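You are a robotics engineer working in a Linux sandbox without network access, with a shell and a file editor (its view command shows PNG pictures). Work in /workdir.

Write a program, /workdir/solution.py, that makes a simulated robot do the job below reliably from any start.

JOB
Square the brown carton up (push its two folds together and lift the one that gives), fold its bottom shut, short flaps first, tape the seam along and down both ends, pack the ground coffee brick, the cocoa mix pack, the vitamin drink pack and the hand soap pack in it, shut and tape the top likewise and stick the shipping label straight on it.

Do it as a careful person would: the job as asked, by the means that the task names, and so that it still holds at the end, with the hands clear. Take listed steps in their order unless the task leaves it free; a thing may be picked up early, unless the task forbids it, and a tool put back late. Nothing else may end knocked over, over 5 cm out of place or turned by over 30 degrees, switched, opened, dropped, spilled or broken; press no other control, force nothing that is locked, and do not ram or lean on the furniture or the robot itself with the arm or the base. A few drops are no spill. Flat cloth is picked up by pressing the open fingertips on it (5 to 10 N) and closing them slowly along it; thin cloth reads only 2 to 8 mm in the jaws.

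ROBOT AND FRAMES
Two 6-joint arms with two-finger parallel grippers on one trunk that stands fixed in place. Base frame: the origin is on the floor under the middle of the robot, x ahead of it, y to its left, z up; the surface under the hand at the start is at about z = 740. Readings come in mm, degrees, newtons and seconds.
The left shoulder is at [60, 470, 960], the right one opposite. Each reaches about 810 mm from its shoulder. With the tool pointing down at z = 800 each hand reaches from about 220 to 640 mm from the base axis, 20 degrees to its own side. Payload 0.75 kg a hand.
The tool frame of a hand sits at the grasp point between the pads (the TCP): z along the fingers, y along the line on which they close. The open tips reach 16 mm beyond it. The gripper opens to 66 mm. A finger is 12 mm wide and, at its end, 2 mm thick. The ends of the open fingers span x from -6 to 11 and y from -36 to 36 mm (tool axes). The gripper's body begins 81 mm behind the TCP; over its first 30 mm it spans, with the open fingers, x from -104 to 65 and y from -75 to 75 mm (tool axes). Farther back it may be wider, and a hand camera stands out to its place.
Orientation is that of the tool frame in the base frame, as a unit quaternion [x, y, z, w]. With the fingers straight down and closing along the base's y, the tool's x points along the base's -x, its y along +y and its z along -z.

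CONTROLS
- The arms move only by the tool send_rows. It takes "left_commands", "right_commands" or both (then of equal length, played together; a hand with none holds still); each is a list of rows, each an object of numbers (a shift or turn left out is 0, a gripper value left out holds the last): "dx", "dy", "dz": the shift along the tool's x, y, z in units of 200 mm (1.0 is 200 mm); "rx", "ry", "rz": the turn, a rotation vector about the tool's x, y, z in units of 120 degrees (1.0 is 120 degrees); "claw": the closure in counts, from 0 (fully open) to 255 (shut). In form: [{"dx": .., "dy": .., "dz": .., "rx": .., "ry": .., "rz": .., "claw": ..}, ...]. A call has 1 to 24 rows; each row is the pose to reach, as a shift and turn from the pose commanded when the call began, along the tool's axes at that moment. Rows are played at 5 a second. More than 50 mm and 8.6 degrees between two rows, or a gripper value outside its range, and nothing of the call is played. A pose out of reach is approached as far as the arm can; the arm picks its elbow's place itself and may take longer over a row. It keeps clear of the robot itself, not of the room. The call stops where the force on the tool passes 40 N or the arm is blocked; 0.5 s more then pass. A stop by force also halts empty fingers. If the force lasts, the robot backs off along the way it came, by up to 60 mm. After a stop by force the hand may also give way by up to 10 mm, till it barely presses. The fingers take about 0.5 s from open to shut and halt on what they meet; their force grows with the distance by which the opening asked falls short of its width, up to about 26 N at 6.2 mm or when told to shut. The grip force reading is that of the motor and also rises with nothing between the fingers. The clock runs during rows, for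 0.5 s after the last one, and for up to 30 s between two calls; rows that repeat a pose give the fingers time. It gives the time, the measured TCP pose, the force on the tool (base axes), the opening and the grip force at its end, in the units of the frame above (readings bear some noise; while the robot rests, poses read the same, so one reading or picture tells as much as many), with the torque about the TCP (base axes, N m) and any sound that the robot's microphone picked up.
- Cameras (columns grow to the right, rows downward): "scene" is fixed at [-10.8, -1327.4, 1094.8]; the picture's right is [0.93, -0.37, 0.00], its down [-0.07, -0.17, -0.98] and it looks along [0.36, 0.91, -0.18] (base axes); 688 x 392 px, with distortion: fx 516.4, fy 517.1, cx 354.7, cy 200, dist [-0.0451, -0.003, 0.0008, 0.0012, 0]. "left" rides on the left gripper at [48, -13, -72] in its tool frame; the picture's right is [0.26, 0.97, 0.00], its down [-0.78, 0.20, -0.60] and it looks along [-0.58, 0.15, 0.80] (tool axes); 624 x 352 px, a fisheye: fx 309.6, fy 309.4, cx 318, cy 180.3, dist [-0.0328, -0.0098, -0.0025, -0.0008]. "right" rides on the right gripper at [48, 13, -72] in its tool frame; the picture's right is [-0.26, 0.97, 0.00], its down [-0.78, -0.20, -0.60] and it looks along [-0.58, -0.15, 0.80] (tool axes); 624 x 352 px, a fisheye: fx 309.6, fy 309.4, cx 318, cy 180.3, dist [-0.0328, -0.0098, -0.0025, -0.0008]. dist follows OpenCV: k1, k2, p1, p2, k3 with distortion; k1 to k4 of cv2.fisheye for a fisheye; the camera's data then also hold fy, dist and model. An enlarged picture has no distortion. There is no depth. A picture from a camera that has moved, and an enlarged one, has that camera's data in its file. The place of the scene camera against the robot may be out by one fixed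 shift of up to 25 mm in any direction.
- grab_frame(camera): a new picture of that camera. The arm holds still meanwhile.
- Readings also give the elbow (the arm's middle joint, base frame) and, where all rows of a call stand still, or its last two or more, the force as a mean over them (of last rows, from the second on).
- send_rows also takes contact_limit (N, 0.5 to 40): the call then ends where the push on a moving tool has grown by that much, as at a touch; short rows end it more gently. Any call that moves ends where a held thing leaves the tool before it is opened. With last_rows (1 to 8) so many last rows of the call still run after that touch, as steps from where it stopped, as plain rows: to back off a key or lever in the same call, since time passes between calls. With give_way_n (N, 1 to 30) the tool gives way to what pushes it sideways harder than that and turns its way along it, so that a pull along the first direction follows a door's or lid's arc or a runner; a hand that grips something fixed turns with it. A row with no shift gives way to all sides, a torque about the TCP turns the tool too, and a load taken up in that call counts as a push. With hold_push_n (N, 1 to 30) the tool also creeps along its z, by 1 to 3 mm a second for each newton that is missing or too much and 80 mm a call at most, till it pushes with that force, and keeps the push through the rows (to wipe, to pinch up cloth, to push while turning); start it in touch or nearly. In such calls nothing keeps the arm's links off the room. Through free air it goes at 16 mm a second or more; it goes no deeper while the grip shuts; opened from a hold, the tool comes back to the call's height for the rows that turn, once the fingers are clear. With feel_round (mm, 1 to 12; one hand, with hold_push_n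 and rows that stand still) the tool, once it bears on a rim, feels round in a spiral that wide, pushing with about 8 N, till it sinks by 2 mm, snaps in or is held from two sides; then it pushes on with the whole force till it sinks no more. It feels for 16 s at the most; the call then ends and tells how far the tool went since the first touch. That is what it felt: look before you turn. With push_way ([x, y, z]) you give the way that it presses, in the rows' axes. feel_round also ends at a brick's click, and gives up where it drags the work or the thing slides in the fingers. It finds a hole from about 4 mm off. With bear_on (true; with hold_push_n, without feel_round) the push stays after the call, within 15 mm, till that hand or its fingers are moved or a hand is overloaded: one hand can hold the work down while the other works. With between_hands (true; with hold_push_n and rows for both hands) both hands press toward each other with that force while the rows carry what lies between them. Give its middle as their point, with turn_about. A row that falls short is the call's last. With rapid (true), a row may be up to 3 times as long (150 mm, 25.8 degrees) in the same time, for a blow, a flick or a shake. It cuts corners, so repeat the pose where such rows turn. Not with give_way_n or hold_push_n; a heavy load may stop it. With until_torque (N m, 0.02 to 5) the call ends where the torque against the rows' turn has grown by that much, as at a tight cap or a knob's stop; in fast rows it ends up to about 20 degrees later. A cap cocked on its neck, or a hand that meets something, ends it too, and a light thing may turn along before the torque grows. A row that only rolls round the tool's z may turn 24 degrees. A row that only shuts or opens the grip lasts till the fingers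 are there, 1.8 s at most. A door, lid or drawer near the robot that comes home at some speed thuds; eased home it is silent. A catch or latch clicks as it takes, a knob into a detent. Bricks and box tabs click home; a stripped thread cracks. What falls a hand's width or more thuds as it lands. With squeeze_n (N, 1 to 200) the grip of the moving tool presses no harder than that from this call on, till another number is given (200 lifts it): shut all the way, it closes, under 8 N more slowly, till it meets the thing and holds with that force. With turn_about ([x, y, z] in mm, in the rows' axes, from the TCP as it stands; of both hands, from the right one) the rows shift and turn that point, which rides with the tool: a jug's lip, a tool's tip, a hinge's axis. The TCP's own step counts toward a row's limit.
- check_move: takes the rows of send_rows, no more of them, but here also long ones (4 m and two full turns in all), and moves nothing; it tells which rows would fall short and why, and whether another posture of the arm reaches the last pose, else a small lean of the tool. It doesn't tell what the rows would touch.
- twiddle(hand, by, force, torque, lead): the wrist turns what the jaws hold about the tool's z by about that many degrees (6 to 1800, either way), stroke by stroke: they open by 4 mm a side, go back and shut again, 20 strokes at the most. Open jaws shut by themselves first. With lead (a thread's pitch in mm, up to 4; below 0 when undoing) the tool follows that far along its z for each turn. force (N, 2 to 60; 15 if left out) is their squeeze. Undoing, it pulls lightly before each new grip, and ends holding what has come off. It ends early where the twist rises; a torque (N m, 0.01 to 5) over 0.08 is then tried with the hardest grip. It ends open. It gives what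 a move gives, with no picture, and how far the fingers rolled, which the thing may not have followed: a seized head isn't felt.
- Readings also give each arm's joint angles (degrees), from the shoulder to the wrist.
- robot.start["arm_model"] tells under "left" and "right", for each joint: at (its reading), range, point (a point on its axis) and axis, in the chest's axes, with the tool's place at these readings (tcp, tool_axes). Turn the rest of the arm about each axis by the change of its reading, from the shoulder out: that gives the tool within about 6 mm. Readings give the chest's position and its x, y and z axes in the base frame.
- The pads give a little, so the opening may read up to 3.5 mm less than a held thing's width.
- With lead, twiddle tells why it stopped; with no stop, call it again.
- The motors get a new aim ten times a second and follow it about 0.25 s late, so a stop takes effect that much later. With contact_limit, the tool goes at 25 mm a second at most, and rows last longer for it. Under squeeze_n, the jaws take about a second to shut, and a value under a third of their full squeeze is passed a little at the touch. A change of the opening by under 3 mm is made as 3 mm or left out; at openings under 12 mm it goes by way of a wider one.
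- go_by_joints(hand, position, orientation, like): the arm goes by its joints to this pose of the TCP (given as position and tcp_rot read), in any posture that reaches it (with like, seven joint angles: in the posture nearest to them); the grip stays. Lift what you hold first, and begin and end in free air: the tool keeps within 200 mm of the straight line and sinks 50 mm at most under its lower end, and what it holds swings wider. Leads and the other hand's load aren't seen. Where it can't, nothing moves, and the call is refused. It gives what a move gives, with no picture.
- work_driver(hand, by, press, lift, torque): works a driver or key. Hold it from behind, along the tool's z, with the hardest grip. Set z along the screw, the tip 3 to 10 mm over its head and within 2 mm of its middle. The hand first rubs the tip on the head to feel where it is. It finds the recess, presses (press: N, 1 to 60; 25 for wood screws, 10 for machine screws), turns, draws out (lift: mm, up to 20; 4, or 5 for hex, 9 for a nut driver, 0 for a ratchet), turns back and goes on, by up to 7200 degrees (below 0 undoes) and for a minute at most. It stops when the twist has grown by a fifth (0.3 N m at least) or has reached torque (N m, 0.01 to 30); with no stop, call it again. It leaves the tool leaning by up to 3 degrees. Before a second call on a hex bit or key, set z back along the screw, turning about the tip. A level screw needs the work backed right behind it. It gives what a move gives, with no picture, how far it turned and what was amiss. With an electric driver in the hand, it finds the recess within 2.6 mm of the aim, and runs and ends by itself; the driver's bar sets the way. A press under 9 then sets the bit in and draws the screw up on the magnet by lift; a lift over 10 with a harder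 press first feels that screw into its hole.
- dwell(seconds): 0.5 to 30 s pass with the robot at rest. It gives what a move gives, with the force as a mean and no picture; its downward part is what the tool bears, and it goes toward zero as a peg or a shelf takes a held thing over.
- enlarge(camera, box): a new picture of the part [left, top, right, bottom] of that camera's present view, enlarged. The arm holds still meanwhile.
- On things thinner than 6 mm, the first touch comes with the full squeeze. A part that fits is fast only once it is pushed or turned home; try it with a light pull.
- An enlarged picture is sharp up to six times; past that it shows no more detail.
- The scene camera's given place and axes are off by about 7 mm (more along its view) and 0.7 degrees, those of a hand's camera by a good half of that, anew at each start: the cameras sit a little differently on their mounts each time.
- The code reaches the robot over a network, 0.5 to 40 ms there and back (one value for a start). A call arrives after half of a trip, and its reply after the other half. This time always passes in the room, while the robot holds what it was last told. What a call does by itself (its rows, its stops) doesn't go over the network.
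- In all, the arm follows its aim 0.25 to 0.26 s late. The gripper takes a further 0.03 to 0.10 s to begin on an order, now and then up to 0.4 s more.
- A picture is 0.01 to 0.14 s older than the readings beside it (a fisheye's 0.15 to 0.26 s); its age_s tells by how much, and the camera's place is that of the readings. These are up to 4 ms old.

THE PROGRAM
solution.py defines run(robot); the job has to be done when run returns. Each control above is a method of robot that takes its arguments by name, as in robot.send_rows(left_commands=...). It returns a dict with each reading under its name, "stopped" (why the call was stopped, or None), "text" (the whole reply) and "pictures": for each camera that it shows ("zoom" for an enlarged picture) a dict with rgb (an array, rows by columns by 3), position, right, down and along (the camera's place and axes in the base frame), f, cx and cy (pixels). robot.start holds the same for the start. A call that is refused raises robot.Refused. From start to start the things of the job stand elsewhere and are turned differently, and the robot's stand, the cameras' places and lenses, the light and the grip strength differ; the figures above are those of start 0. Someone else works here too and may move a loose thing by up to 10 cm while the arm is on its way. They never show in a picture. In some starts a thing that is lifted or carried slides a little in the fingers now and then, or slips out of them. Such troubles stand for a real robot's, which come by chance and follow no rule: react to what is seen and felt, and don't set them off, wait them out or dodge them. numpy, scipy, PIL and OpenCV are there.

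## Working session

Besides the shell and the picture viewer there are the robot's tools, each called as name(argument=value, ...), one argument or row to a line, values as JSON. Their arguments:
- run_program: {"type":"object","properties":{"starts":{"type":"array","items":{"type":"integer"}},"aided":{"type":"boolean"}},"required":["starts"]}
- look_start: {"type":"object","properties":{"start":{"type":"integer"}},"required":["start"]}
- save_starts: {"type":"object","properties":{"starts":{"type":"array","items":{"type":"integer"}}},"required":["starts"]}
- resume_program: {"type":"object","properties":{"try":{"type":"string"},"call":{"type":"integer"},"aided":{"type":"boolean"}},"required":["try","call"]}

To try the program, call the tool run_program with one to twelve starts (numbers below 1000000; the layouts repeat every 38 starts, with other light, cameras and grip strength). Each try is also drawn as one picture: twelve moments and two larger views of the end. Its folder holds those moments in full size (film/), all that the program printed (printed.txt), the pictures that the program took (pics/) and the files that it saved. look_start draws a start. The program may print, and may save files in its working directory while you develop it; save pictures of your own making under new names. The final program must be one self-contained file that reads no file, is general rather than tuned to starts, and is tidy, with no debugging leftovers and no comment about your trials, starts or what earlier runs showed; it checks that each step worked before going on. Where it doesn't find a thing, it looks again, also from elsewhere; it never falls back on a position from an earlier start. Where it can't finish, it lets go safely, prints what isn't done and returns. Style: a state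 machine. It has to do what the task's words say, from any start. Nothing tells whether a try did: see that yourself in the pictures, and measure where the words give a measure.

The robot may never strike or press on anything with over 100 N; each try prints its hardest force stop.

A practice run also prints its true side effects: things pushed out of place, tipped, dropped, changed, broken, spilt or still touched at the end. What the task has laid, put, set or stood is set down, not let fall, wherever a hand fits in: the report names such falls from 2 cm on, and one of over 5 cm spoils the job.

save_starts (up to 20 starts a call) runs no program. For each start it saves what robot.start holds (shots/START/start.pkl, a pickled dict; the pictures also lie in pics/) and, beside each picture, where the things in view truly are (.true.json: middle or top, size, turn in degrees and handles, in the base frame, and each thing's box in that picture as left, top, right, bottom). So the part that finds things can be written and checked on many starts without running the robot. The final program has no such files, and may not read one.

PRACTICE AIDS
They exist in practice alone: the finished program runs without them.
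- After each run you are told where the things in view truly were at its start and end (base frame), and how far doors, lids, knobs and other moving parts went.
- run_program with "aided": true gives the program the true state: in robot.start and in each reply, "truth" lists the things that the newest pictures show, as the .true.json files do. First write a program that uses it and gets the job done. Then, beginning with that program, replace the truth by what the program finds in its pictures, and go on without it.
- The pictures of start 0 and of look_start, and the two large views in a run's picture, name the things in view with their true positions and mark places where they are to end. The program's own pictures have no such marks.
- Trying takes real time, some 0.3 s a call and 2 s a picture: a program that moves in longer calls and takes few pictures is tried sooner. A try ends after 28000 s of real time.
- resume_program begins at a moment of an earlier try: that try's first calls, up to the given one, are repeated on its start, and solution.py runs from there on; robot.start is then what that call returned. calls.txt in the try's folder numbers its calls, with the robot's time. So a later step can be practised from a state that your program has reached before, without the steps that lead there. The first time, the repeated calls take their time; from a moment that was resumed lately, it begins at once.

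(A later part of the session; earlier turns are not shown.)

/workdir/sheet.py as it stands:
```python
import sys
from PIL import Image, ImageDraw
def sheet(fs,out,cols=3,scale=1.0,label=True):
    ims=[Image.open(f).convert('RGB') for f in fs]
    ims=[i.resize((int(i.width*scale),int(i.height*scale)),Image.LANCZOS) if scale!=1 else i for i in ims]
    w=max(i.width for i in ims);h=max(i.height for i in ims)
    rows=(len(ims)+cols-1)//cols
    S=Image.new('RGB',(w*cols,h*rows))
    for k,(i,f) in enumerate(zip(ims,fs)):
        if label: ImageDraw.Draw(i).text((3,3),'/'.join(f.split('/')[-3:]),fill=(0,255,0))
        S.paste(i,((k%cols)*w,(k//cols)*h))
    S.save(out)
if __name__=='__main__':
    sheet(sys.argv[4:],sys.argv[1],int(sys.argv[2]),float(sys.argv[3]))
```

```bash
cd /workdir; ls; ls src dev an; wc -l src/*.py dev/*.py; cat build.sh sh.sh solution.py; cat src/a_geometry.py
```

```text
an
build.sh
dev
dry.py
pics
runs
sh.sh
sheet.py
shots
showtrue.py
solution.py
src
start0
an:
cal1.pkl
cal1.py
cal2.py
cal3.py
col.py
col2.py
design.py
gun1.py
hist.py
layouts.py
plat.py
sag.pkl
sag.py
sag2.py
sag3.py
spots.py
sv.py
sv2.py
t1.py
tab2.py
tables.py
tips.py
tips2.py
turn1.py

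dev:
__pycache__
cal18.pkl
cam.py
cfg.py
dev.py
draw.py
exp.py
exp_survey.py
fitcam.py
job.py
kin.py
lib.py
off.py
steps.py

src:
a_geometry.py
b_things.py
c_rig.py
d_sight.py
e_ways.py
f_job.py
g_job.py
   274 src/a_geometry.py
   200 src/b_things.py
   308 src/c_rig.py
   352 src/d_sight.py
    66 src/e_ways.py
    90 src/f_job.py
     4 src/g_job.py
    47 dev/cam.py
     1 dev/cfg.py
    12 dev/dev.py
    26 dev/draw.py
    25 dev/exp.py
    21 dev/exp_survey.py
    18 dev/fitcam.py
  1294 dev/job.py
    66 dev/kin.py
   237 dev/lib.py
    22 dev/off.py
   119 dev/steps.py
  3182 total
#!/bin/bash
cd /workdir; cat src/[a-z]_*.py > dev/job.py; python3 -c "import ast;ast.parse(open('/workdir/dev/job.py').read())"; wc -l dev/job.py
#!/bin/bash
# usage: sh.sh [cols] [scale] : newest run's prints + sheet of its v_ pictures
d=$(ls -d /workdir/runs/* | sort | tail -1); echo $d; cat $d/out.txt $d/printed.txt | cut -c1-260
python3 -c "from PIL import Image; Image.new('RGB',(28,28)).save('/workdir/pics/s.png')"
ls $d/v_*.png >/dev/null 2>&1 && python3 /workdir/sheet.py /workdir/pics/s.png ${1:-3} ${2:-0.8} $d/v_*.png
import sys
sys.path.insert(0,'/workdir/dev')
def run(robot):
    import exp, contextlib, traceback
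    with open('out.txt','w') as f, contextlib.redirect_stdout(f):
        try: exp.run(robot)
        except Exception: print(traceback.format_exc()[-900:])
"""Squares a flat carton, tapes its bottom, packs it, tapes its top and labels it.

The job is a state machine (class Job, at the end). Before it come the geometry, the model of the
things, the arms' motion and the measurements that are made in the hand cameras' pictures.
Lengths are in mm, angles in degrees and forces in N; a pose is a 4 x 4 matrix in the base frame.
"""
import copy
import math
from collections import namedtuple

import cv2
import numpy as np
from scipy.spatial.transform import Rotation

X, Y, Z = np.eye(3)
LEFT, RIGHT = "left", "right"
SIDES = (LEFT, RIGHT)
SIGN = {LEFT: 1, RIGHT: -1}
TABLE = 740.0


class Trouble(Exception):
    """A step did not go as planned."""


# ---------------------------------------------------------------------------------------------
# Geometry
# ---------------------------------------------------------------------------------------------

def vec(*values):
    return np.array(values, float)


def norm(v):
    return float(np.linalg.norm(v))


def unit(v):
    return np.asarray(v, float) / norm(v)


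def sincos(angle):
    return math.sin(math.radians(angle)), math.cos(math.radians(angle))


def wrap(angle, period=360):
    return (angle + period / 2) % period - period / 2


def rot(axis, angle):
    x, y, z = unit(axis)
    s, c = sincos(angle)
    k = 1 - c
    return np.array([[c + x * x * k, x * y * k - z * s, x * z * k + y * s],
                     [x * y * k + z * s, c + y * y * k, y * z * k - x * s],
                     [x * z * k - y * s, y * z * k + x * s, c + z * z * k]])


def turn_vector(R):
    return np.degrees(Rotation.from_matrix(R).as_rotvec())


def turn_matrix(v):
    return rot(v, norm(v)) if norm(v) > 1e-9 else np.eye(3)


def pose(place=(0, 0, 0), R=None):
    M = np.eye(4)
    M[:3, 3] = place
    if R is not None:
        M[:3, :3] = R
    return M


def flat_pose(x, y, yaw, z=TABLE):
    return pose((x, y, z), rot(Z, yaw))


def yaw_of(M):
    return math.degrees(math.atan2(M[1, 0], M[0, 0]))


def inv(M):
    return pose(-M[:3, :3].T @ M[:3, 3], M[:3, :3].T)


def at(M, points):
    return np.asarray(points, float) @ M[:3, :3].T + M[:3, 3]


def shift(M, by):
    return pose(M[:3, 3] + by, M[:3, :3])


def backed(M, distance):
    """The tool pose M drawn back along the fingers."""
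    return shift(M, -distance * M[:3, 2])


def about(M, point, axis, angle):
    R = rot(axis, angle)
    return pose(point + R @ (M[:3, 3] - point), R @ M[:3, :3])


def aim(z, x):
    """The orientation with this z axis whose x axis is nearest to x."""
    z = unit(z)
    x = unit(x - z * (x @ z))
    return np.column_stack([x, np.cross(z, x), z])


def leant(toward, angle, x):
    """Fingers down, with the hand's body leant toward a level direction."""
    s, c = sincos(angle)
    return aim(-s * unit(toward) - c * Z, x)


def placed(point, R, tool_point):
    """The tool pose with orientation R that puts a point of the tool at the given place."""
    return pose(point - R @ tool_point, R)


def gap_between(A, B):
    cosine = (np.trace(A[:3, :3].T @ B[:3, :3]) - 1) / 2
    return norm(A[:3, 3] - B[:3, 3]), math.degrees(math.acos(min(1.0, max(-1.0, cosine))))


def between(A, B, shares):
    turn = turn_vector(A[:3, :3].T @ B[:3, :3])
    return [pose(A[:3, 3] + (B[:3, 3] - A[:3, 3]) * t, A[:3, :3] @ turn_matrix(turn * t)) for t in shares]


def dense(way, step=25, turn=10):
    """Poses in small steps along a way of straight lines."""
    poses = way[:1]
    for A, B in zip(way, way[1:]):
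        count = max(1, math.ceil(max(np.divide(gap_between(A, B), (step, turn)))))
        poses += between(A, B, np.arange(1, count + 1) / count)
    return poses


def box(M, x, y, z):
    """A box that spans the given ranges in frame M, as (pose of its middle, half sizes)."""
    ranges = np.array([x, y, z], float)
    return M @ pose(ranges.mean(1)), np.abs(ranges[:, 1] - ranges[:, 0]) / 2


def rod(a, b, radius):
    """A square bar from a to b."""
    R = aim(b - a, X if abs(unit(b - a)[0]) < 0.8 else Y)
    return box(pose(a, R), (-radius, radius), (-radius, radius), (0, norm(b - a)))


def skin(boxes, step=20):
    """Points all over the surface of the boxes."""
    points = []
    for M, half in boxes:
        axes = [np.linspace(-1, 1, max(2, int(math.ceil(2 * h / step)) + 1)) for h in half]
        grid = np.stack(np.meshgrid(*axes), -1).reshape(-1, 3)
        points.append(at(M, grid[np.abs(grid).max(1) > 0.999] * half))
    return np.concatenate(points)


def distances(points, M, half):
    """From each point to a box, below zero inside of it."""
    d = np.abs((points - M[:3, 3]) @ M[:3, :3]) - half
    return np.sqrt((np.maximum(d, 0) ** 2).sum(-1)) + np.minimum(d.max(-1), 0)


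def clearance(points, boxes, enough=100.0):
    """The least distance from the points to the boxes, up to enough."""
    middle = points.mean(0)
    radius = np.linalg.norm(points - middle, axis=1).max()
    for M, half in boxes:
        if distances(middle, M, half) - radius < enough:
            enough = min(enough, distances(points, M, half).min())
    return enough


def hidden(eye, points, boxes, slack=1.0):
    """Which points have a box between them and the eye."""
    way = points - eye
    end = 1 - slack / np.linalg.norm(way, axis=1)
    blocked = np.zeros(len(points), bool)
    for M, half in boxes:
        start = (eye - M[:3, 3]) @ M[:3, :3]
        along = way @ M[:3, :3]
        along = np.where(np.abs(along) < 1e-9, 1e-9, along)
        a, b = (-half - start) / along, (half - start) / along
        enter, leave = np.minimum(a, b).max(1), np.maximum(a, b).min(1)
        blocked |= (enter < leave) & (leave > 0) & (enter < end)
    return blocked


# ---------------------------------------------------------------------------------------------
# Kinematics
# ---------------------------------------------------------------------------------------------

SHOULDER = {LEFT: vec(60, 470, 960), RIGHT: vec(60, -470, 960)}
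UPPER_ARM, FOREARM, WRIST_TO_TCP = vec(60, 0, 300), 300.0, 200.0
JOINT_RANGE = np.array([[-175, 175], [-104, 70], [2, 178], [-175, 175], [-105, 126], [-175, 175]], float)
TOOL_AXES = np.array([[0, 0, 1], [0, 1, 0], [-1, 0, 0]], float)
TIP = vec(2.5, 0, 16)


def links(side, q):
    """The tool's pose, and a point on each joint's axis with that axis."""
    s = -SIGN[side]
    R0 = rot(Z, s * q[0])
    elbow = SHOULDER[side] + R0 @ rot(Y, q[1]) @ UPPER_ARM
    R2 = R0 @ rot(Y, q[1] + q[2] - 90)
    wrist = elbow + FOREARM * R2[:, 0]
    R3 = R2 @ rot(X, s * q[3])
    R5 = R3 @ rot(Y, q[4]) @ rot(X, s * q[5])
    points = np.array([SHOULDER[side], SHOULDER[side], elbow, wrist, wrist, wrist])
    axes = np.array([s * Z, R0[:, 1], R0[:, 1], s * R2[:, 0], R3[:, 1], s * R5[:, 0]])
    return pose(wrist + WRIST_TO_TCP * R5[:, 0], R5 @ TOOL_AXES), points, axes


def forward(side, q):
    return links(side, q)[0]


def jacobian(side, q):
    """The tool's shift (mm) and turn (rad) for one rad at each joint."""
    tool, points, axes = links(side, q)
    return np.vstack([np.cross(axes, tool[:3, 3] - points).T, axes.T])


def inverse(side, M):
    """The two sets of joint angles for a tool pose; none if it is out of reach."""
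    s = -SIGN[side]
    w = M[:3, 3] - WRIST_TO_TCP * M[:3, 2] - SHOULDER[side]
    upper, d = norm(UPPER_ARM), norm(w)
    if not 30 < d < upper + FOREARM - 0.1:
        return []
    bend = math.degrees(math.atan2(UPPER_ARM[0], UPPER_ARM[2]))
    q0 = math.degrees(math.atan2(w[1], w[0]))
    q1 = 90 - bend - math.degrees(math.asin(w[2] / d) + math.acos((upper**2 + d**2 - FOREARM**2) / (2 * upper * d)))
    q2 = 180 + bend - math.degrees(math.acos((upper**2 + FOREARM**2 - d**2) / (2 * upper * FOREARM)))
    R = (rot(Z, q0) @ rot(Y, q1 + q2 - 90)).T @ M[:3, :3] @ TOOL_AXES.T
    q3 = math.degrees(math.atan2(R[1, 0], -R[2, 0]))
    q4 = math.degrees(math.acos(min(1.0, max(-1.0, R[0, 0]))))
    q5 = math.degrees(math.atan2(R[0, 1], R[0, 2]))
    return [vec(s * q0, q1, q2, s * q3, q4, s * q5), vec(s * q0, q1, q2, s * wrap(q3 + 180), -q4, s * wrap(q5 + 180))]


def joint_margin(q):
    return float(np.minimum(q - JOINT_RANGE[:, 0], JOINT_RANGE[:, 1] - q).min())


def reach(side, M):
    """How far the wrist is from the shoulder."""
    return norm(M[:3, 3] - WRIST_TO_TCP * M[:3, 2] - SHOULDER[side])


def nominal_mount(side):
    s = SIGN[side]
    return pose((48, -13 * s, -72), aim(vec(-0.58, 0.15 * s, 0.8), vec(0.26 * s, 0.97, 0)))


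def finger_boxes(M, opening, spare=0.0):
    sections = (((16, 0), (-6, 11), 7), ((0, -20), (-12, 15), 15), ((-20, -40), (-17, 20), 28),
                ((-40, -81), (-22, 24), 35))
    return [box(M, (x[0] - spare, x[1] + spare), (s * (opening / 2 - spare), s * (opening / 2 + thick + spare)),
                (z[0] + spare, z[1])) for s in (-1, 1) for z, x, thick in sections]


def hand_boxes(M, opening):
    return finger_boxes(M, opening) + [
        box(M, (-30, 30), (-75, 75), (-81, -108)),      # rail
        box(M, (-104, -30), (-23, 23), (-81, -138)),    # housing
        box(M, (30, 65), (-26, 26), (-62, -111)),       # camera
        box(M, (-38, 38), (-38, 38), (-108, -225))]     # wrist
```

```bash
cd /workdir; cat src/b_things.py
```

```text
# ---------------------------------------------------------------------------------------------
# The things
# ---------------------------------------------------------------------------------------------

# A part is a box. Its kind tells which outline a picture shows of it: "solid" (its silhouette),
# "sheet" (its broad face), "disc" (the circle on its top) or None; its tint names its colour.
Part = namedtuple("Part", "place half kind tint")


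def part(M, x, y, z, kind=None, tint=None):
    return Part(*box(M, x, y, z), kind, tint)


def span(size):
    return -size / 2, size / 2


class Thing:
    """Something whose place is measured. Its first three values are x, y and yaw."""

    name = tint = top = None
    period = 360

    def __init__(self, *values):
        self.values = vec(*values)

    def frame(self, values=None):
        return flat_pose(*(self.values if values is None else values)[:3])

    def parts(self, values):
        raise NotImplementedError

    def boxes(self, values=None):
        return [(p.place, p.half) for p in self.parts(self.values if values is None else values)]

    def doubt(self):
        """How far each value may be from where it is expected."""
        return vec(40, 40, 20)

    def changed(self, values):
        twin = copy.copy(self)
        twin.values = np.array(values, float)
        return twin


class Pack(Thing):
    period = 180

    def __init__(self, name, tint, size):
        super().__init__(0, 0, 0)
        self.name, self.tint, self.size = name, tint, size
        self.floor = TABLE

    @property
    def top(self):
        return self.floor + self.size[2]

    def frame(self, values=None):
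        return flat_pose(*(self.values if values is None else values), self.floor)

    def parts(self, values):
        return [part(self.frame(values), span(self.size[0]), span(self.size[1]), (0, self.size[2]), "solid", self.tint)]


class Feeder(Thing):
    """The label feeder. Its frame is under the label's middle, with x from the free end into the feeder."""

    name, tint, top, period = "label feeder", "white", TABLE + 75.5, 180
    LABEL = (114, 76)

    def __init__(self):
        super().__init__(0, 0, 0)
        self.has_label = True

    def parts(self, values):
        M = self.frame(values)
        label = part(M, span(self.LABEL[0]), span(self.LABEL[1]), (75, 75.5), "sheet", self.tint)
        return [part(M, (-33, 85), span(120), (0, 74))] + [label] * self.has_label


class Gun(Thing):
    """The tape gun. Its frame is in the roller's middle, with x from the handle toward the roller."""

    name, tint, top = "tape gun", "red", TABLE + 52
    WEIGHT, CENTRE = 4.1, vec(-125, 48, 0)

    def __init__(self):
        super().__init__(0, 0, 0)

    def frame(self, values=None):
        return flat_pose(*(self.values if values is None else values), TABLE + 29)

    def parts(self, values):
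        M = self.frame(values)
        roll = M @ pose((-104, 60, 0))
        return [part(roll, span(76), span(76), (22, 24), "disc", self.tint),
                part(M, (-293, -165), (22.5, 44.5), span(32), "solid", self.tint),
                part(roll, span(100), span(100), (-29, 22)),
                part(M, (-50, 11), (-11, 30), span(56))]


class Carton(Thing):
    """The carton. Its values: x, y, yaw, the angle between its walls, and the inward angles of the four upper flaps.

    Lying, its frame is under the front wall's middle, with x toward the fold that gives and y toward the top
    flaps. Standing, it is under the carton's middle, with x along the seam, away from the robot.
    """

    name, tint, top, period = "carton", "card", TABLE + 10, 180
    LENGTH, WIDTH, HEIGHT, FLAP, BOARD = 220, 150, 101, 76, 3.6
    WALL, FAR, NEAR, LEFT_FLAP, RIGHT_FLAP = 3, 4, 5, 6, 7
    LONG_FLAP = {LEFT: LEFT_FLAP, RIGHT: RIGHT_FLAP}

    def __init__(self):
        super().__init__(0, 0, 0, 2, 0, 0, 0, 0)
        self.stance = "flat"    # then "tube" (lying), "upturned" (standing on its top flaps) and "upright"

    def lies(self):
        return self.stance in ("flat", "tube")

    def rim(self):
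        """The height of the upper long flaps' hinges over the table."""
        return self.HEIGHT + (2.5 if self.stance == "upright" else self.FLAP)

    def mouth(self, values=None):
        """The frame in the middle between the upper long flaps' hinges, or, lying, between the bottom flaps'."""
        values = self.values if values is None else values
        if not self.lies():
            return self.frame(values) @ pose(self.rim() * Z)
        s, c = sincos(values[self.WALL])
        middle = (c * self.WIDTH / 2, -self.HEIGHT / 2, self.BOARD + s * self.WIDTH / 2)
        return self.frame(values) @ pose(middle, rot(X, 90))

    def doubt(self):
        return np.r_[40, 40, 20, {"flat": [0] * 5, "tube": [20] + [0] * 4}.get(self.stance, [8] + [20] * 4)]

    def hinges(self, values=None):
        """For each upper flap, its hinge's frame (x along it, y inward, z up) and its wall's length."""
        values = self.values if values is None else values
        s, c = sincos(values[self.WALL])
        along, across, mouth = X * self.LENGTH / 2, vec(c, s, 0) * self.WIDTH / 2, self.mouth(values)
        sides = {self.FAR: (along - 4 * Z, across), self.NEAR: (-along - 4 * Z, -across),
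                 self.LEFT_FLAP: (across, -along), self.RIGHT_FLAP: (-across, along)}
        return {flap: (mouth @ pose(middle, aim(Z, half)) @ pose(-self.BOARD / 2 * Y), 2 * norm(half))
                for flap, (middle, half) in sides.items()}

    def flap(self, flap, angle=None):
        """An upper flap's frame, at its present or at another angle: x along its hinge, z toward its edge."""
        return self.hinges()[flap][0] @ pose(R=rot(X, -(self.values[flap] if angle is None else angle)))

    def moved(self, spot, stance=None, wall=None, flaps=None):
        """The carton as it would be at another spot (x, y, yaw) or in another shape."""
        twin = self.changed(np.r_[spot, self.values[self.WALL] if wall is None else wall,
                                  self.values[self.FAR:] if flaps is None else flaps])
        twin.stance = stance or self.stance
        return twin

    def reversed(self):
        """The flat carton that has the same outline, but lies the other way round."""
        return self.moved((*at(self.frame(), self.WIDTH * X)[:2], wrap(self.values[2] + 180)))

    def parts(self, values):
        parts, board = [], span(self.BOARD)
        for flap, (hinge, length) in self.hinges(values).items():
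            height = self.HEIGHT - (0 if length > self.WIDTH + 1 else 8)
            upper = hinge @ pose(R=rot(X, -values[flap]))
            lower = hinge @ pose(-height * Z, rot(X, 90 if self.stance == "upright" else 0))
            parts += [part(hinge, span(length), board, (-height, 0), "sheet", self.tint),
                      part(upper, span(length - 6), board, (0, self.FLAP), "sheet", self.tint),
                      part(lower, span(length - 6), board, (-self.FLAP, 0), "sheet", self.tint)]
        return parts


class Held(Thing):
    """A thing in a hand. Its values are the shift and turn, in the tool's frame, by which it has slid."""

    def __init__(self, thing, arm):
        super().__init__(*np.zeros(6))
        self.thing, self.arm, self.tint = thing.changed(thing.values), arm, thing.tint
        self.taken = inv(arm.tool()) @ thing.frame()

    def in_tool(self, values=None):
        values = self.values if values is None else values
        return pose(values[:3], turn_matrix(values[3:])) @ self.taken

    def frame(self, values=None):
        return self.arm.tool() @ self.in_tool(values)

    def hand_for(self, M):
        """The tool pose that brings the thing's frame to M."""
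        return M @ inv(self.in_tool())

    def parts(self, values):
        M = self.frame(values) @ inv(self.thing.frame())
        return [p._replace(place=M @ p.place) for p in self.thing.parts(self.thing.values)]

    def doubt(self):
        return vec(8, 2, 8, 3, 10, 3)
```

```bash
cd /workdir; cat src/c_rig.py
```

```text
# ---------------------------------------------------------------------------------------------
# The arms
# ---------------------------------------------------------------------------------------------

FRICTION = vec(0.13, 1.12, 0.47, 0.12, 0.2, 0.15)   # degrees by which a joint trails its command
STIFFNESS = vec(2.8, 4.5, 4.3, 0.9, 1.45, 0.25)     # N m for a degree
SAGGING_WEIGHTS = (21.6, 2.85, 2.3)                 # N that bend the arm, at elbow, wrist and TCP
OPEN, SHUT = 66.0, 0.0
ROW_LENGTH, ROW_TURN, ROW_JOINT_TURN, ROWS_PER_CALL = 49.0, 8.5, 10.0, 24
SWEEP = vec(8, 8, 6, 3, 4, 2)                       # about how many mm the hand moves for a degree
ROOM = 24.0                                         # kept between a travelling hand and all else


class Stopped(Trouble):
    """The robot ended a move early."""


def tool_pose(side, q, errors):
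    """The true tool pose; errors: six joint offsets, the shoulder's shift, the camera's shift and turn."""
    return shift(forward(side, q + errors[:6]), errors[6:9])


def camera_pose(side, q, errors):
    return tool_pose(side, q, errors) @ nominal_mount(side) @ pose(errors[9:12], turn_matrix(errors[12:15]))


class Arm:
    """What is known of one arm: its readings, its errors and what it was last told."""

    def __init__(self, side, reply):
        self.side = side
        self.errors = np.zeros(15)
        self.trim = np.zeros(6)     # added to the joint goals so that the arm comes to rest on them
        self.drift = np.zeros(6)    # the way each joint last turned, -1 to 1
        self.forces = []            # (force, point of the tool) that the arm is to exert
        self.held = None            # what it carries
        self.opening = OPEN
        self.card = (0.22, 0.32)    # the carton's colour in this hand's camera
        self.read(reply)
        self.rest_here()

    def read(self, reply):
        side = self.side
        self.reported = pose(reply[side + "_position"], Rotation.from_quat(reply[side + "_tcp_rot"]).as_matrix())
        q = np.delete(np.array(reply[side + "_joint angles"], float), 2)
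        J = np.radians(jacobian(side, q)[:3])
        miss = self.reported[:3, 3] - forward(side, q)[:3, 3]
        self.q = q + np.clip(J.T @ np.linalg.solve(J @ J.T + np.eye(3), miss), -0.1, 0.1)
        self.force = np.array(reply.get(side + "_mean force", reply[side + "_wrist_force"]), float)
        self.width = reply[side + "_grip_width"]

    def rest_here(self):
        """Takes the present pose for the commanded one, as the robot does after a stop."""
        self.commanded = self.reported
        self.goal_q = self.q.copy()
        self.aimed_q = self.goal_q + self.trim

    def tool(self, q=None):
        return tool_pose(self.side, self.q if q is None else q, self.errors)

    def goal(self):
        return self.tool(self.goal_q)

    def lag(self):
        return self.tool()[:3, 3] - self.goal()[:3, 3]

    def postures(self, M):
        return [q - self.errors[:6] for q in inverse(self.side, shift(M, -self.errors[6:9]))]

    def follow(self, poses, q):
        """The joint angles for a row of poses, each as near as can be to those before."""
        track = []
        for M in poses:
            options = [q + wrap(option - q) for option in self.postures(M)]
            if not options:
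                raise Trouble(f"the {self.side} arm cannot reach {M[:3, 3].round()}")
            q = min(options, key=lambda option: np.abs(option - q).sum())
            if joint_margin(q) < 2:
                raise Trouble(f"the {self.side} arm meets a joint's limit at {M[:3, 3].round()}")
            track.append(q)
        return track

    def command(self, q):
        """The pose to command so that the soft joints come to q and exert the wanted forces."""
        aimed = q + self.trim
        self.drift = np.clip(self.drift + (aimed - self.aimed_q) / 0.12, -1, 1)
        self.goal_q, self.aimed_q = q, aimed
        M, joints, axes = links(self.side, q + self.errors[:6])
        loads = [(weight * Z, place, upto) for weight, place, upto
                 in zip(SAGGING_WEIGHTS, (joints[2], joints[3], M[:3, 3]), (2, 3, 6))]
        loads += [(force, at(M, point), 6) for force, point in self.forces]
        torques = sum((np.cross(place - joints, force) * axes).sum(1) * (np.arange(6) < upto) / 1000
                      for force, place, upto in loads)
        return forward(self.side, aimed + self.drift * FRICTION + torques / STIFFNESS)

    def posture_for(self, way):
        """The best joint angles to begin a way with, and how awkward the way is; None if it cannot be gone."""
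        poses, options = dense(way), []
        for q in self.postures(way[0]):
            try:
                track = np.array([q] + self.follow(poses, q))
            except Trouble:
                continue
            strains = (15 - min(joint_margin(q) for q in track), np.abs(np.diff(track, axis=0)).max() - 20,
                       max(reach(self.side, M) for M in poses) - 550)
            options.append((np.abs(q - self.goal_q).sum() / 4 + np.maximum(strains, 0) @ (10, 3, 2), q))
        return min(options, key=lambda option: option[0], default=None)

    def body(self, opening=None):
        """The boxes of the hand and of what it carries, in the tool's frame."""
        carried = [(inv(self.tool()) @ place, half) for place, half in self.held.boxes()] if self.held else []
        return hand_boxes(np.eye(4), self.opening if opening is None else opening) + carried

    def forearm(self, q):
        return links(self.side, q + self.errors[:6])[1][2:4] + self.errors[6:9]

    def boxes(self):
        return [(self.tool() @ place, half) for place, half in self.body()] + [rod(*self.forearm(self.q), 38)]

    def route(self, goal, obstacles, opening=None):
        """Postures that lead to the goal with room to spare; only near its ends may a route pass closer."""
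        start, points = self.goal_q, skin(self.body(opening) + self.body(), 25)

        def room(q):
            forearm = np.linspace(*self.forearm(q), 8)
            return min(clearance(at(self.tool(q), points), obstacles, 40), clearance(forearm, obstacles, 80) - 40)

        def raised(q, height):
            options = self.postures(shift(self.tool(q), height * Z))
            return min(options, key=lambda option: np.abs(option - q).sum(), default=q - height / 8 * np.eye(6)[1])

        def shortfall(corners, bearable):
            track = np.concatenate([np.linspace(a, b, 2 + int(np.abs(b - a) @ SWEEP / 30))
                                    for a, b in zip(corners, corners[1:])])
            worst = 0
            for q in track[rng.permutation(len(track))]:
                wanted = min([ROOM] + [gap - 3 + np.abs(q - end) @ SWEEP / 8 for end, gap in ends])
                worst = max(worst, wanted - room(q) if joint_margin(q) > 2 else 1e3)
                if worst >= bearable:
                    break
            return worst

        rng, ends = np.random.default_rng(1), [(q, room(q)) for q in (start, goal)]
        routes = [[]] + [[raised(start, a), raised(goal, b)] for a in (0, 60, 140, 240) for b in (0, 60, 140, 240)]
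        for _ in range(60):
            via = start + (goal - start) * rng.random(6) + rng.normal((0, -20, -5, 0, 0, 0), (18, 15, 20, 25, 25, 25))
            routes.append([raised(start, rng.uniform(0, 150)), via, raised(goal, rng.uniform(0, 150))])
        routes.sort(key=lambda vias: (np.abs(np.diff([start] + vias + [goal], axis=0)) @ SWEEP).sum())
        best, least = None, ROOM / 2
        for vias in routes:
            missing = shortfall([start] + vias + [goal], least)
            if missing < least:
                best, least = vias + [goal], missing
            if least == 0:
                break
        if best is None:
            raise Trouble(f"the {self.side} arm has no free way to {self.tool(goal)[:3, 3].round()}")
        return best


def other(side):
    return RIGHT if side == LEFT else LEFT


def listed(poses):
    return poses if isinstance(poses, list) else [poses]


class Rig:
    """Moves the two arms in true base coordinates."""

    def __init__(self, robot):
        self.robot = robot
        self.arms = {side: Arm(side, robot.start) for side in SIDES}
        self.heard = []

    def __getitem__(self, side):
        return self.arms[side]

    def call(self, name, **arguments):
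        try:
            reply = getattr(self.robot, name)(**arguments)
        except self.robot.Refused as refusal:
            raise Trouble(f"{name} was refused: {refusal}") from refusal
        if "left_position" in reply:
            for arm in self.arms.values():
                arm.read(reply)
        self.heard += [line for line in reply["text"].split("\n") if line.startswith("heard")]
        return reply

    def wake(self, side):
        """A short move by joints, after which the commanded pose is known."""
        arm = self[side]
        M = shift(arm.reported, 10 * Z)
        self.call("go_by_joints", hand=side, position=M[:3, 3].tolist(), like=np.insert(arm.q, 2, 0).tolist(),
                  orientation=Rotation.from_matrix(M[:3, :3]).as_quat().tolist())
        arm.rest_here()
        arm.commanded = M

    def play(self, tracks, openings=None, **options):
        """Plays joint goals, one a row. An opening is one value or a list with one for each row."""
        count = max(len(track) for track in tracks.values())
        steps = {side: [] for side in tracks}
        last = {side: self[side].commanded for side in tracks}
        row, short = 0, False
        while row < count or short:
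            short = False
            for side, track in tracks.items():
                M = self[side].command(track[min(row, len(track) - 1)])
                length, turn = gap_between(last[side], M)
                excess = max(length / ROW_LENGTH, turn / ROW_TURN)
                if excess > 1:
                    M, short = between(last[side], M, [1 / excess])[0], True
                wanted = listed((openings or {}).get(side, [None]))
                steps[side].append((M, wanted[min(row, len(wanted) - 1)]))
                last[side] = M
            row += 1
        for first in range(0, row, ROWS_PER_CALL):
            self.send({side: steps[side][first:first + ROWS_PER_CALL] for side in tracks}, options)

    def send(self, steps, options):
        commands = {}
        for side, poses in steps.items():
            arm, rows = self[side], []
            for M, opening in poses:
                D = inv(arm.commanded) @ M
                row = dict(zip(("dx", "dy", "dz", "rx", "ry", "rz"),
                               np.r_[D[:3, 3] / 200, turn_vector(D[:3, :3]) / 120].tolist()))
                if opening is not None:
                    arm.opening = float(np.clip(opening, SHUT, OPEN))
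                    row["claw"] = 255 * (1 - arm.opening / OPEN)
                rows.append(row)
            commands[side + "_commands"] = rows
        reply = self.call("send_rows", **commands, **options)
        for side, poses in steps.items():
            self[side].commanded = poses[-1][0]
            if reply["stopped"]:
                self[side].rest_here()
        if reply["stopped"]:
            raise Stopped(reply["stopped"])

    def move(self, ways, step=30, turn=6.5, openings=None, **options):
        """Straight lines through the poses of each side, by step mm and turn degrees a row at most."""
        ways = {side: listed(way) for side, way in ways.items()}
        tracks = {side: [self[side].goal_q] for side in ways}
        for leg in range(max(len(way) for way in ways.values())):
            ends = {side: (self[side].tool(tracks[side][-1]), way[min(leg, len(way) - 1)]) for side, way in ways.items()}
            gaps = np.array([gap_between(*pair) for pair in ends.values()])
            count = max(1, math.ceil((gaps / (step, turn)).max() - 1e-3))
            for _ in range(3):
                shares = np.arange(1, count + 1) / count
                legs = {side: self[side].follow(between(*ends[side], shares), tracks[side][-1]) for side in ways}
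                fastest = max(np.abs(np.diff([tracks[side][-1]] + legs[side], axis=0)).max() for side in ways)
                if fastest < 1.5 * ROW_JOINT_TURN:
                    break
                count *= 2
            for side in ways:
                tracks[side] += legs[side]
        self.play({side: track[1:] for side, track in tracks.items()}, openings, **options)

    def swing(self, routes, step=36, openings=None):
        """Straight lines in joint space through the postures of each side."""
        fine, rows = {}, {}
        for side, route in routes.items():
            corners = [self[side].goal_q] + list(route)
            fine[side] = np.concatenate([np.linspace(a, b, 25) for a, b in zip(corners, corners[1:])])
            tools = [self[side].tool(q) for q in fine[side]]
            costs = np.array([gap_between(A, B) for A, B in zip(tools, tools[1:])]) / (step, step / 5)
            joints = np.abs(np.diff(fine[side], axis=0)).max(1) / ROW_JOINT_TURN
            rows[side] = np.r_[0, np.cumsum(np.maximum(costs.max(1), joints) + 1e-9)]
        count = max(1, math.ceil(max(r[-1] for r in rows.values())))
        shares = np.arange(1, count + 1) / count
        self.play({side: list(np.column_stack([np.interp(shares * rows[side][-1], rows[side], joint)
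                                               for joint in fine[side].T])) for side in routes}, openings)

    def travel(self, side, q, obstacles, opening=None, step=36):
        route = self[side].route(q, obstacles + self[other(side)].boxes(), opening)
        self.swing({side: route}, step, None if opening is None else {side: opening})

    def stay(self, sides, rows=1, openings=None, **options):
        self.play({side: [self[side].goal_q] * rows for side in sides}, openings, **options)

    def grip(self, side, opening, rows=2, **options):
        self.stay([side], rows, {side: opening}, **options)

    def settle(self, *sides, within=1.5):
        """Trims the commands till the tools rest on their goals. For hands that touch nothing."""
        for _ in range(3):
            off = []
            for side in sides:
                arm = self[side]
                now, goal = arm.tool(), arm.goal()
                length, turn = gap_between(now, goal)
                if length > within or turn > within / 1.5:
                    weights = vec(1, 1, 1, 150, 150, 150)
                    miss = np.r_[goal[:3, 3] - now[:3, 3], np.radians(turn_vector(goal[:3, :3] @ now[:3, :3].T))]
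                    J = jacobian(side, arm.goal_q) * weights[:, None]
                    change = np.degrees(np.linalg.solve(J.T @ J + 30**2 * np.eye(6), J.T @ (miss * weights)))
                    arm.trim = np.clip(arm.trim + change, -4, 4)
                    off.append(side)
            if not off:
                return
            self.stay(off)

    def picture(self, side):
        return self.call("grab_frame", camera=side)["pictures"][side]
```

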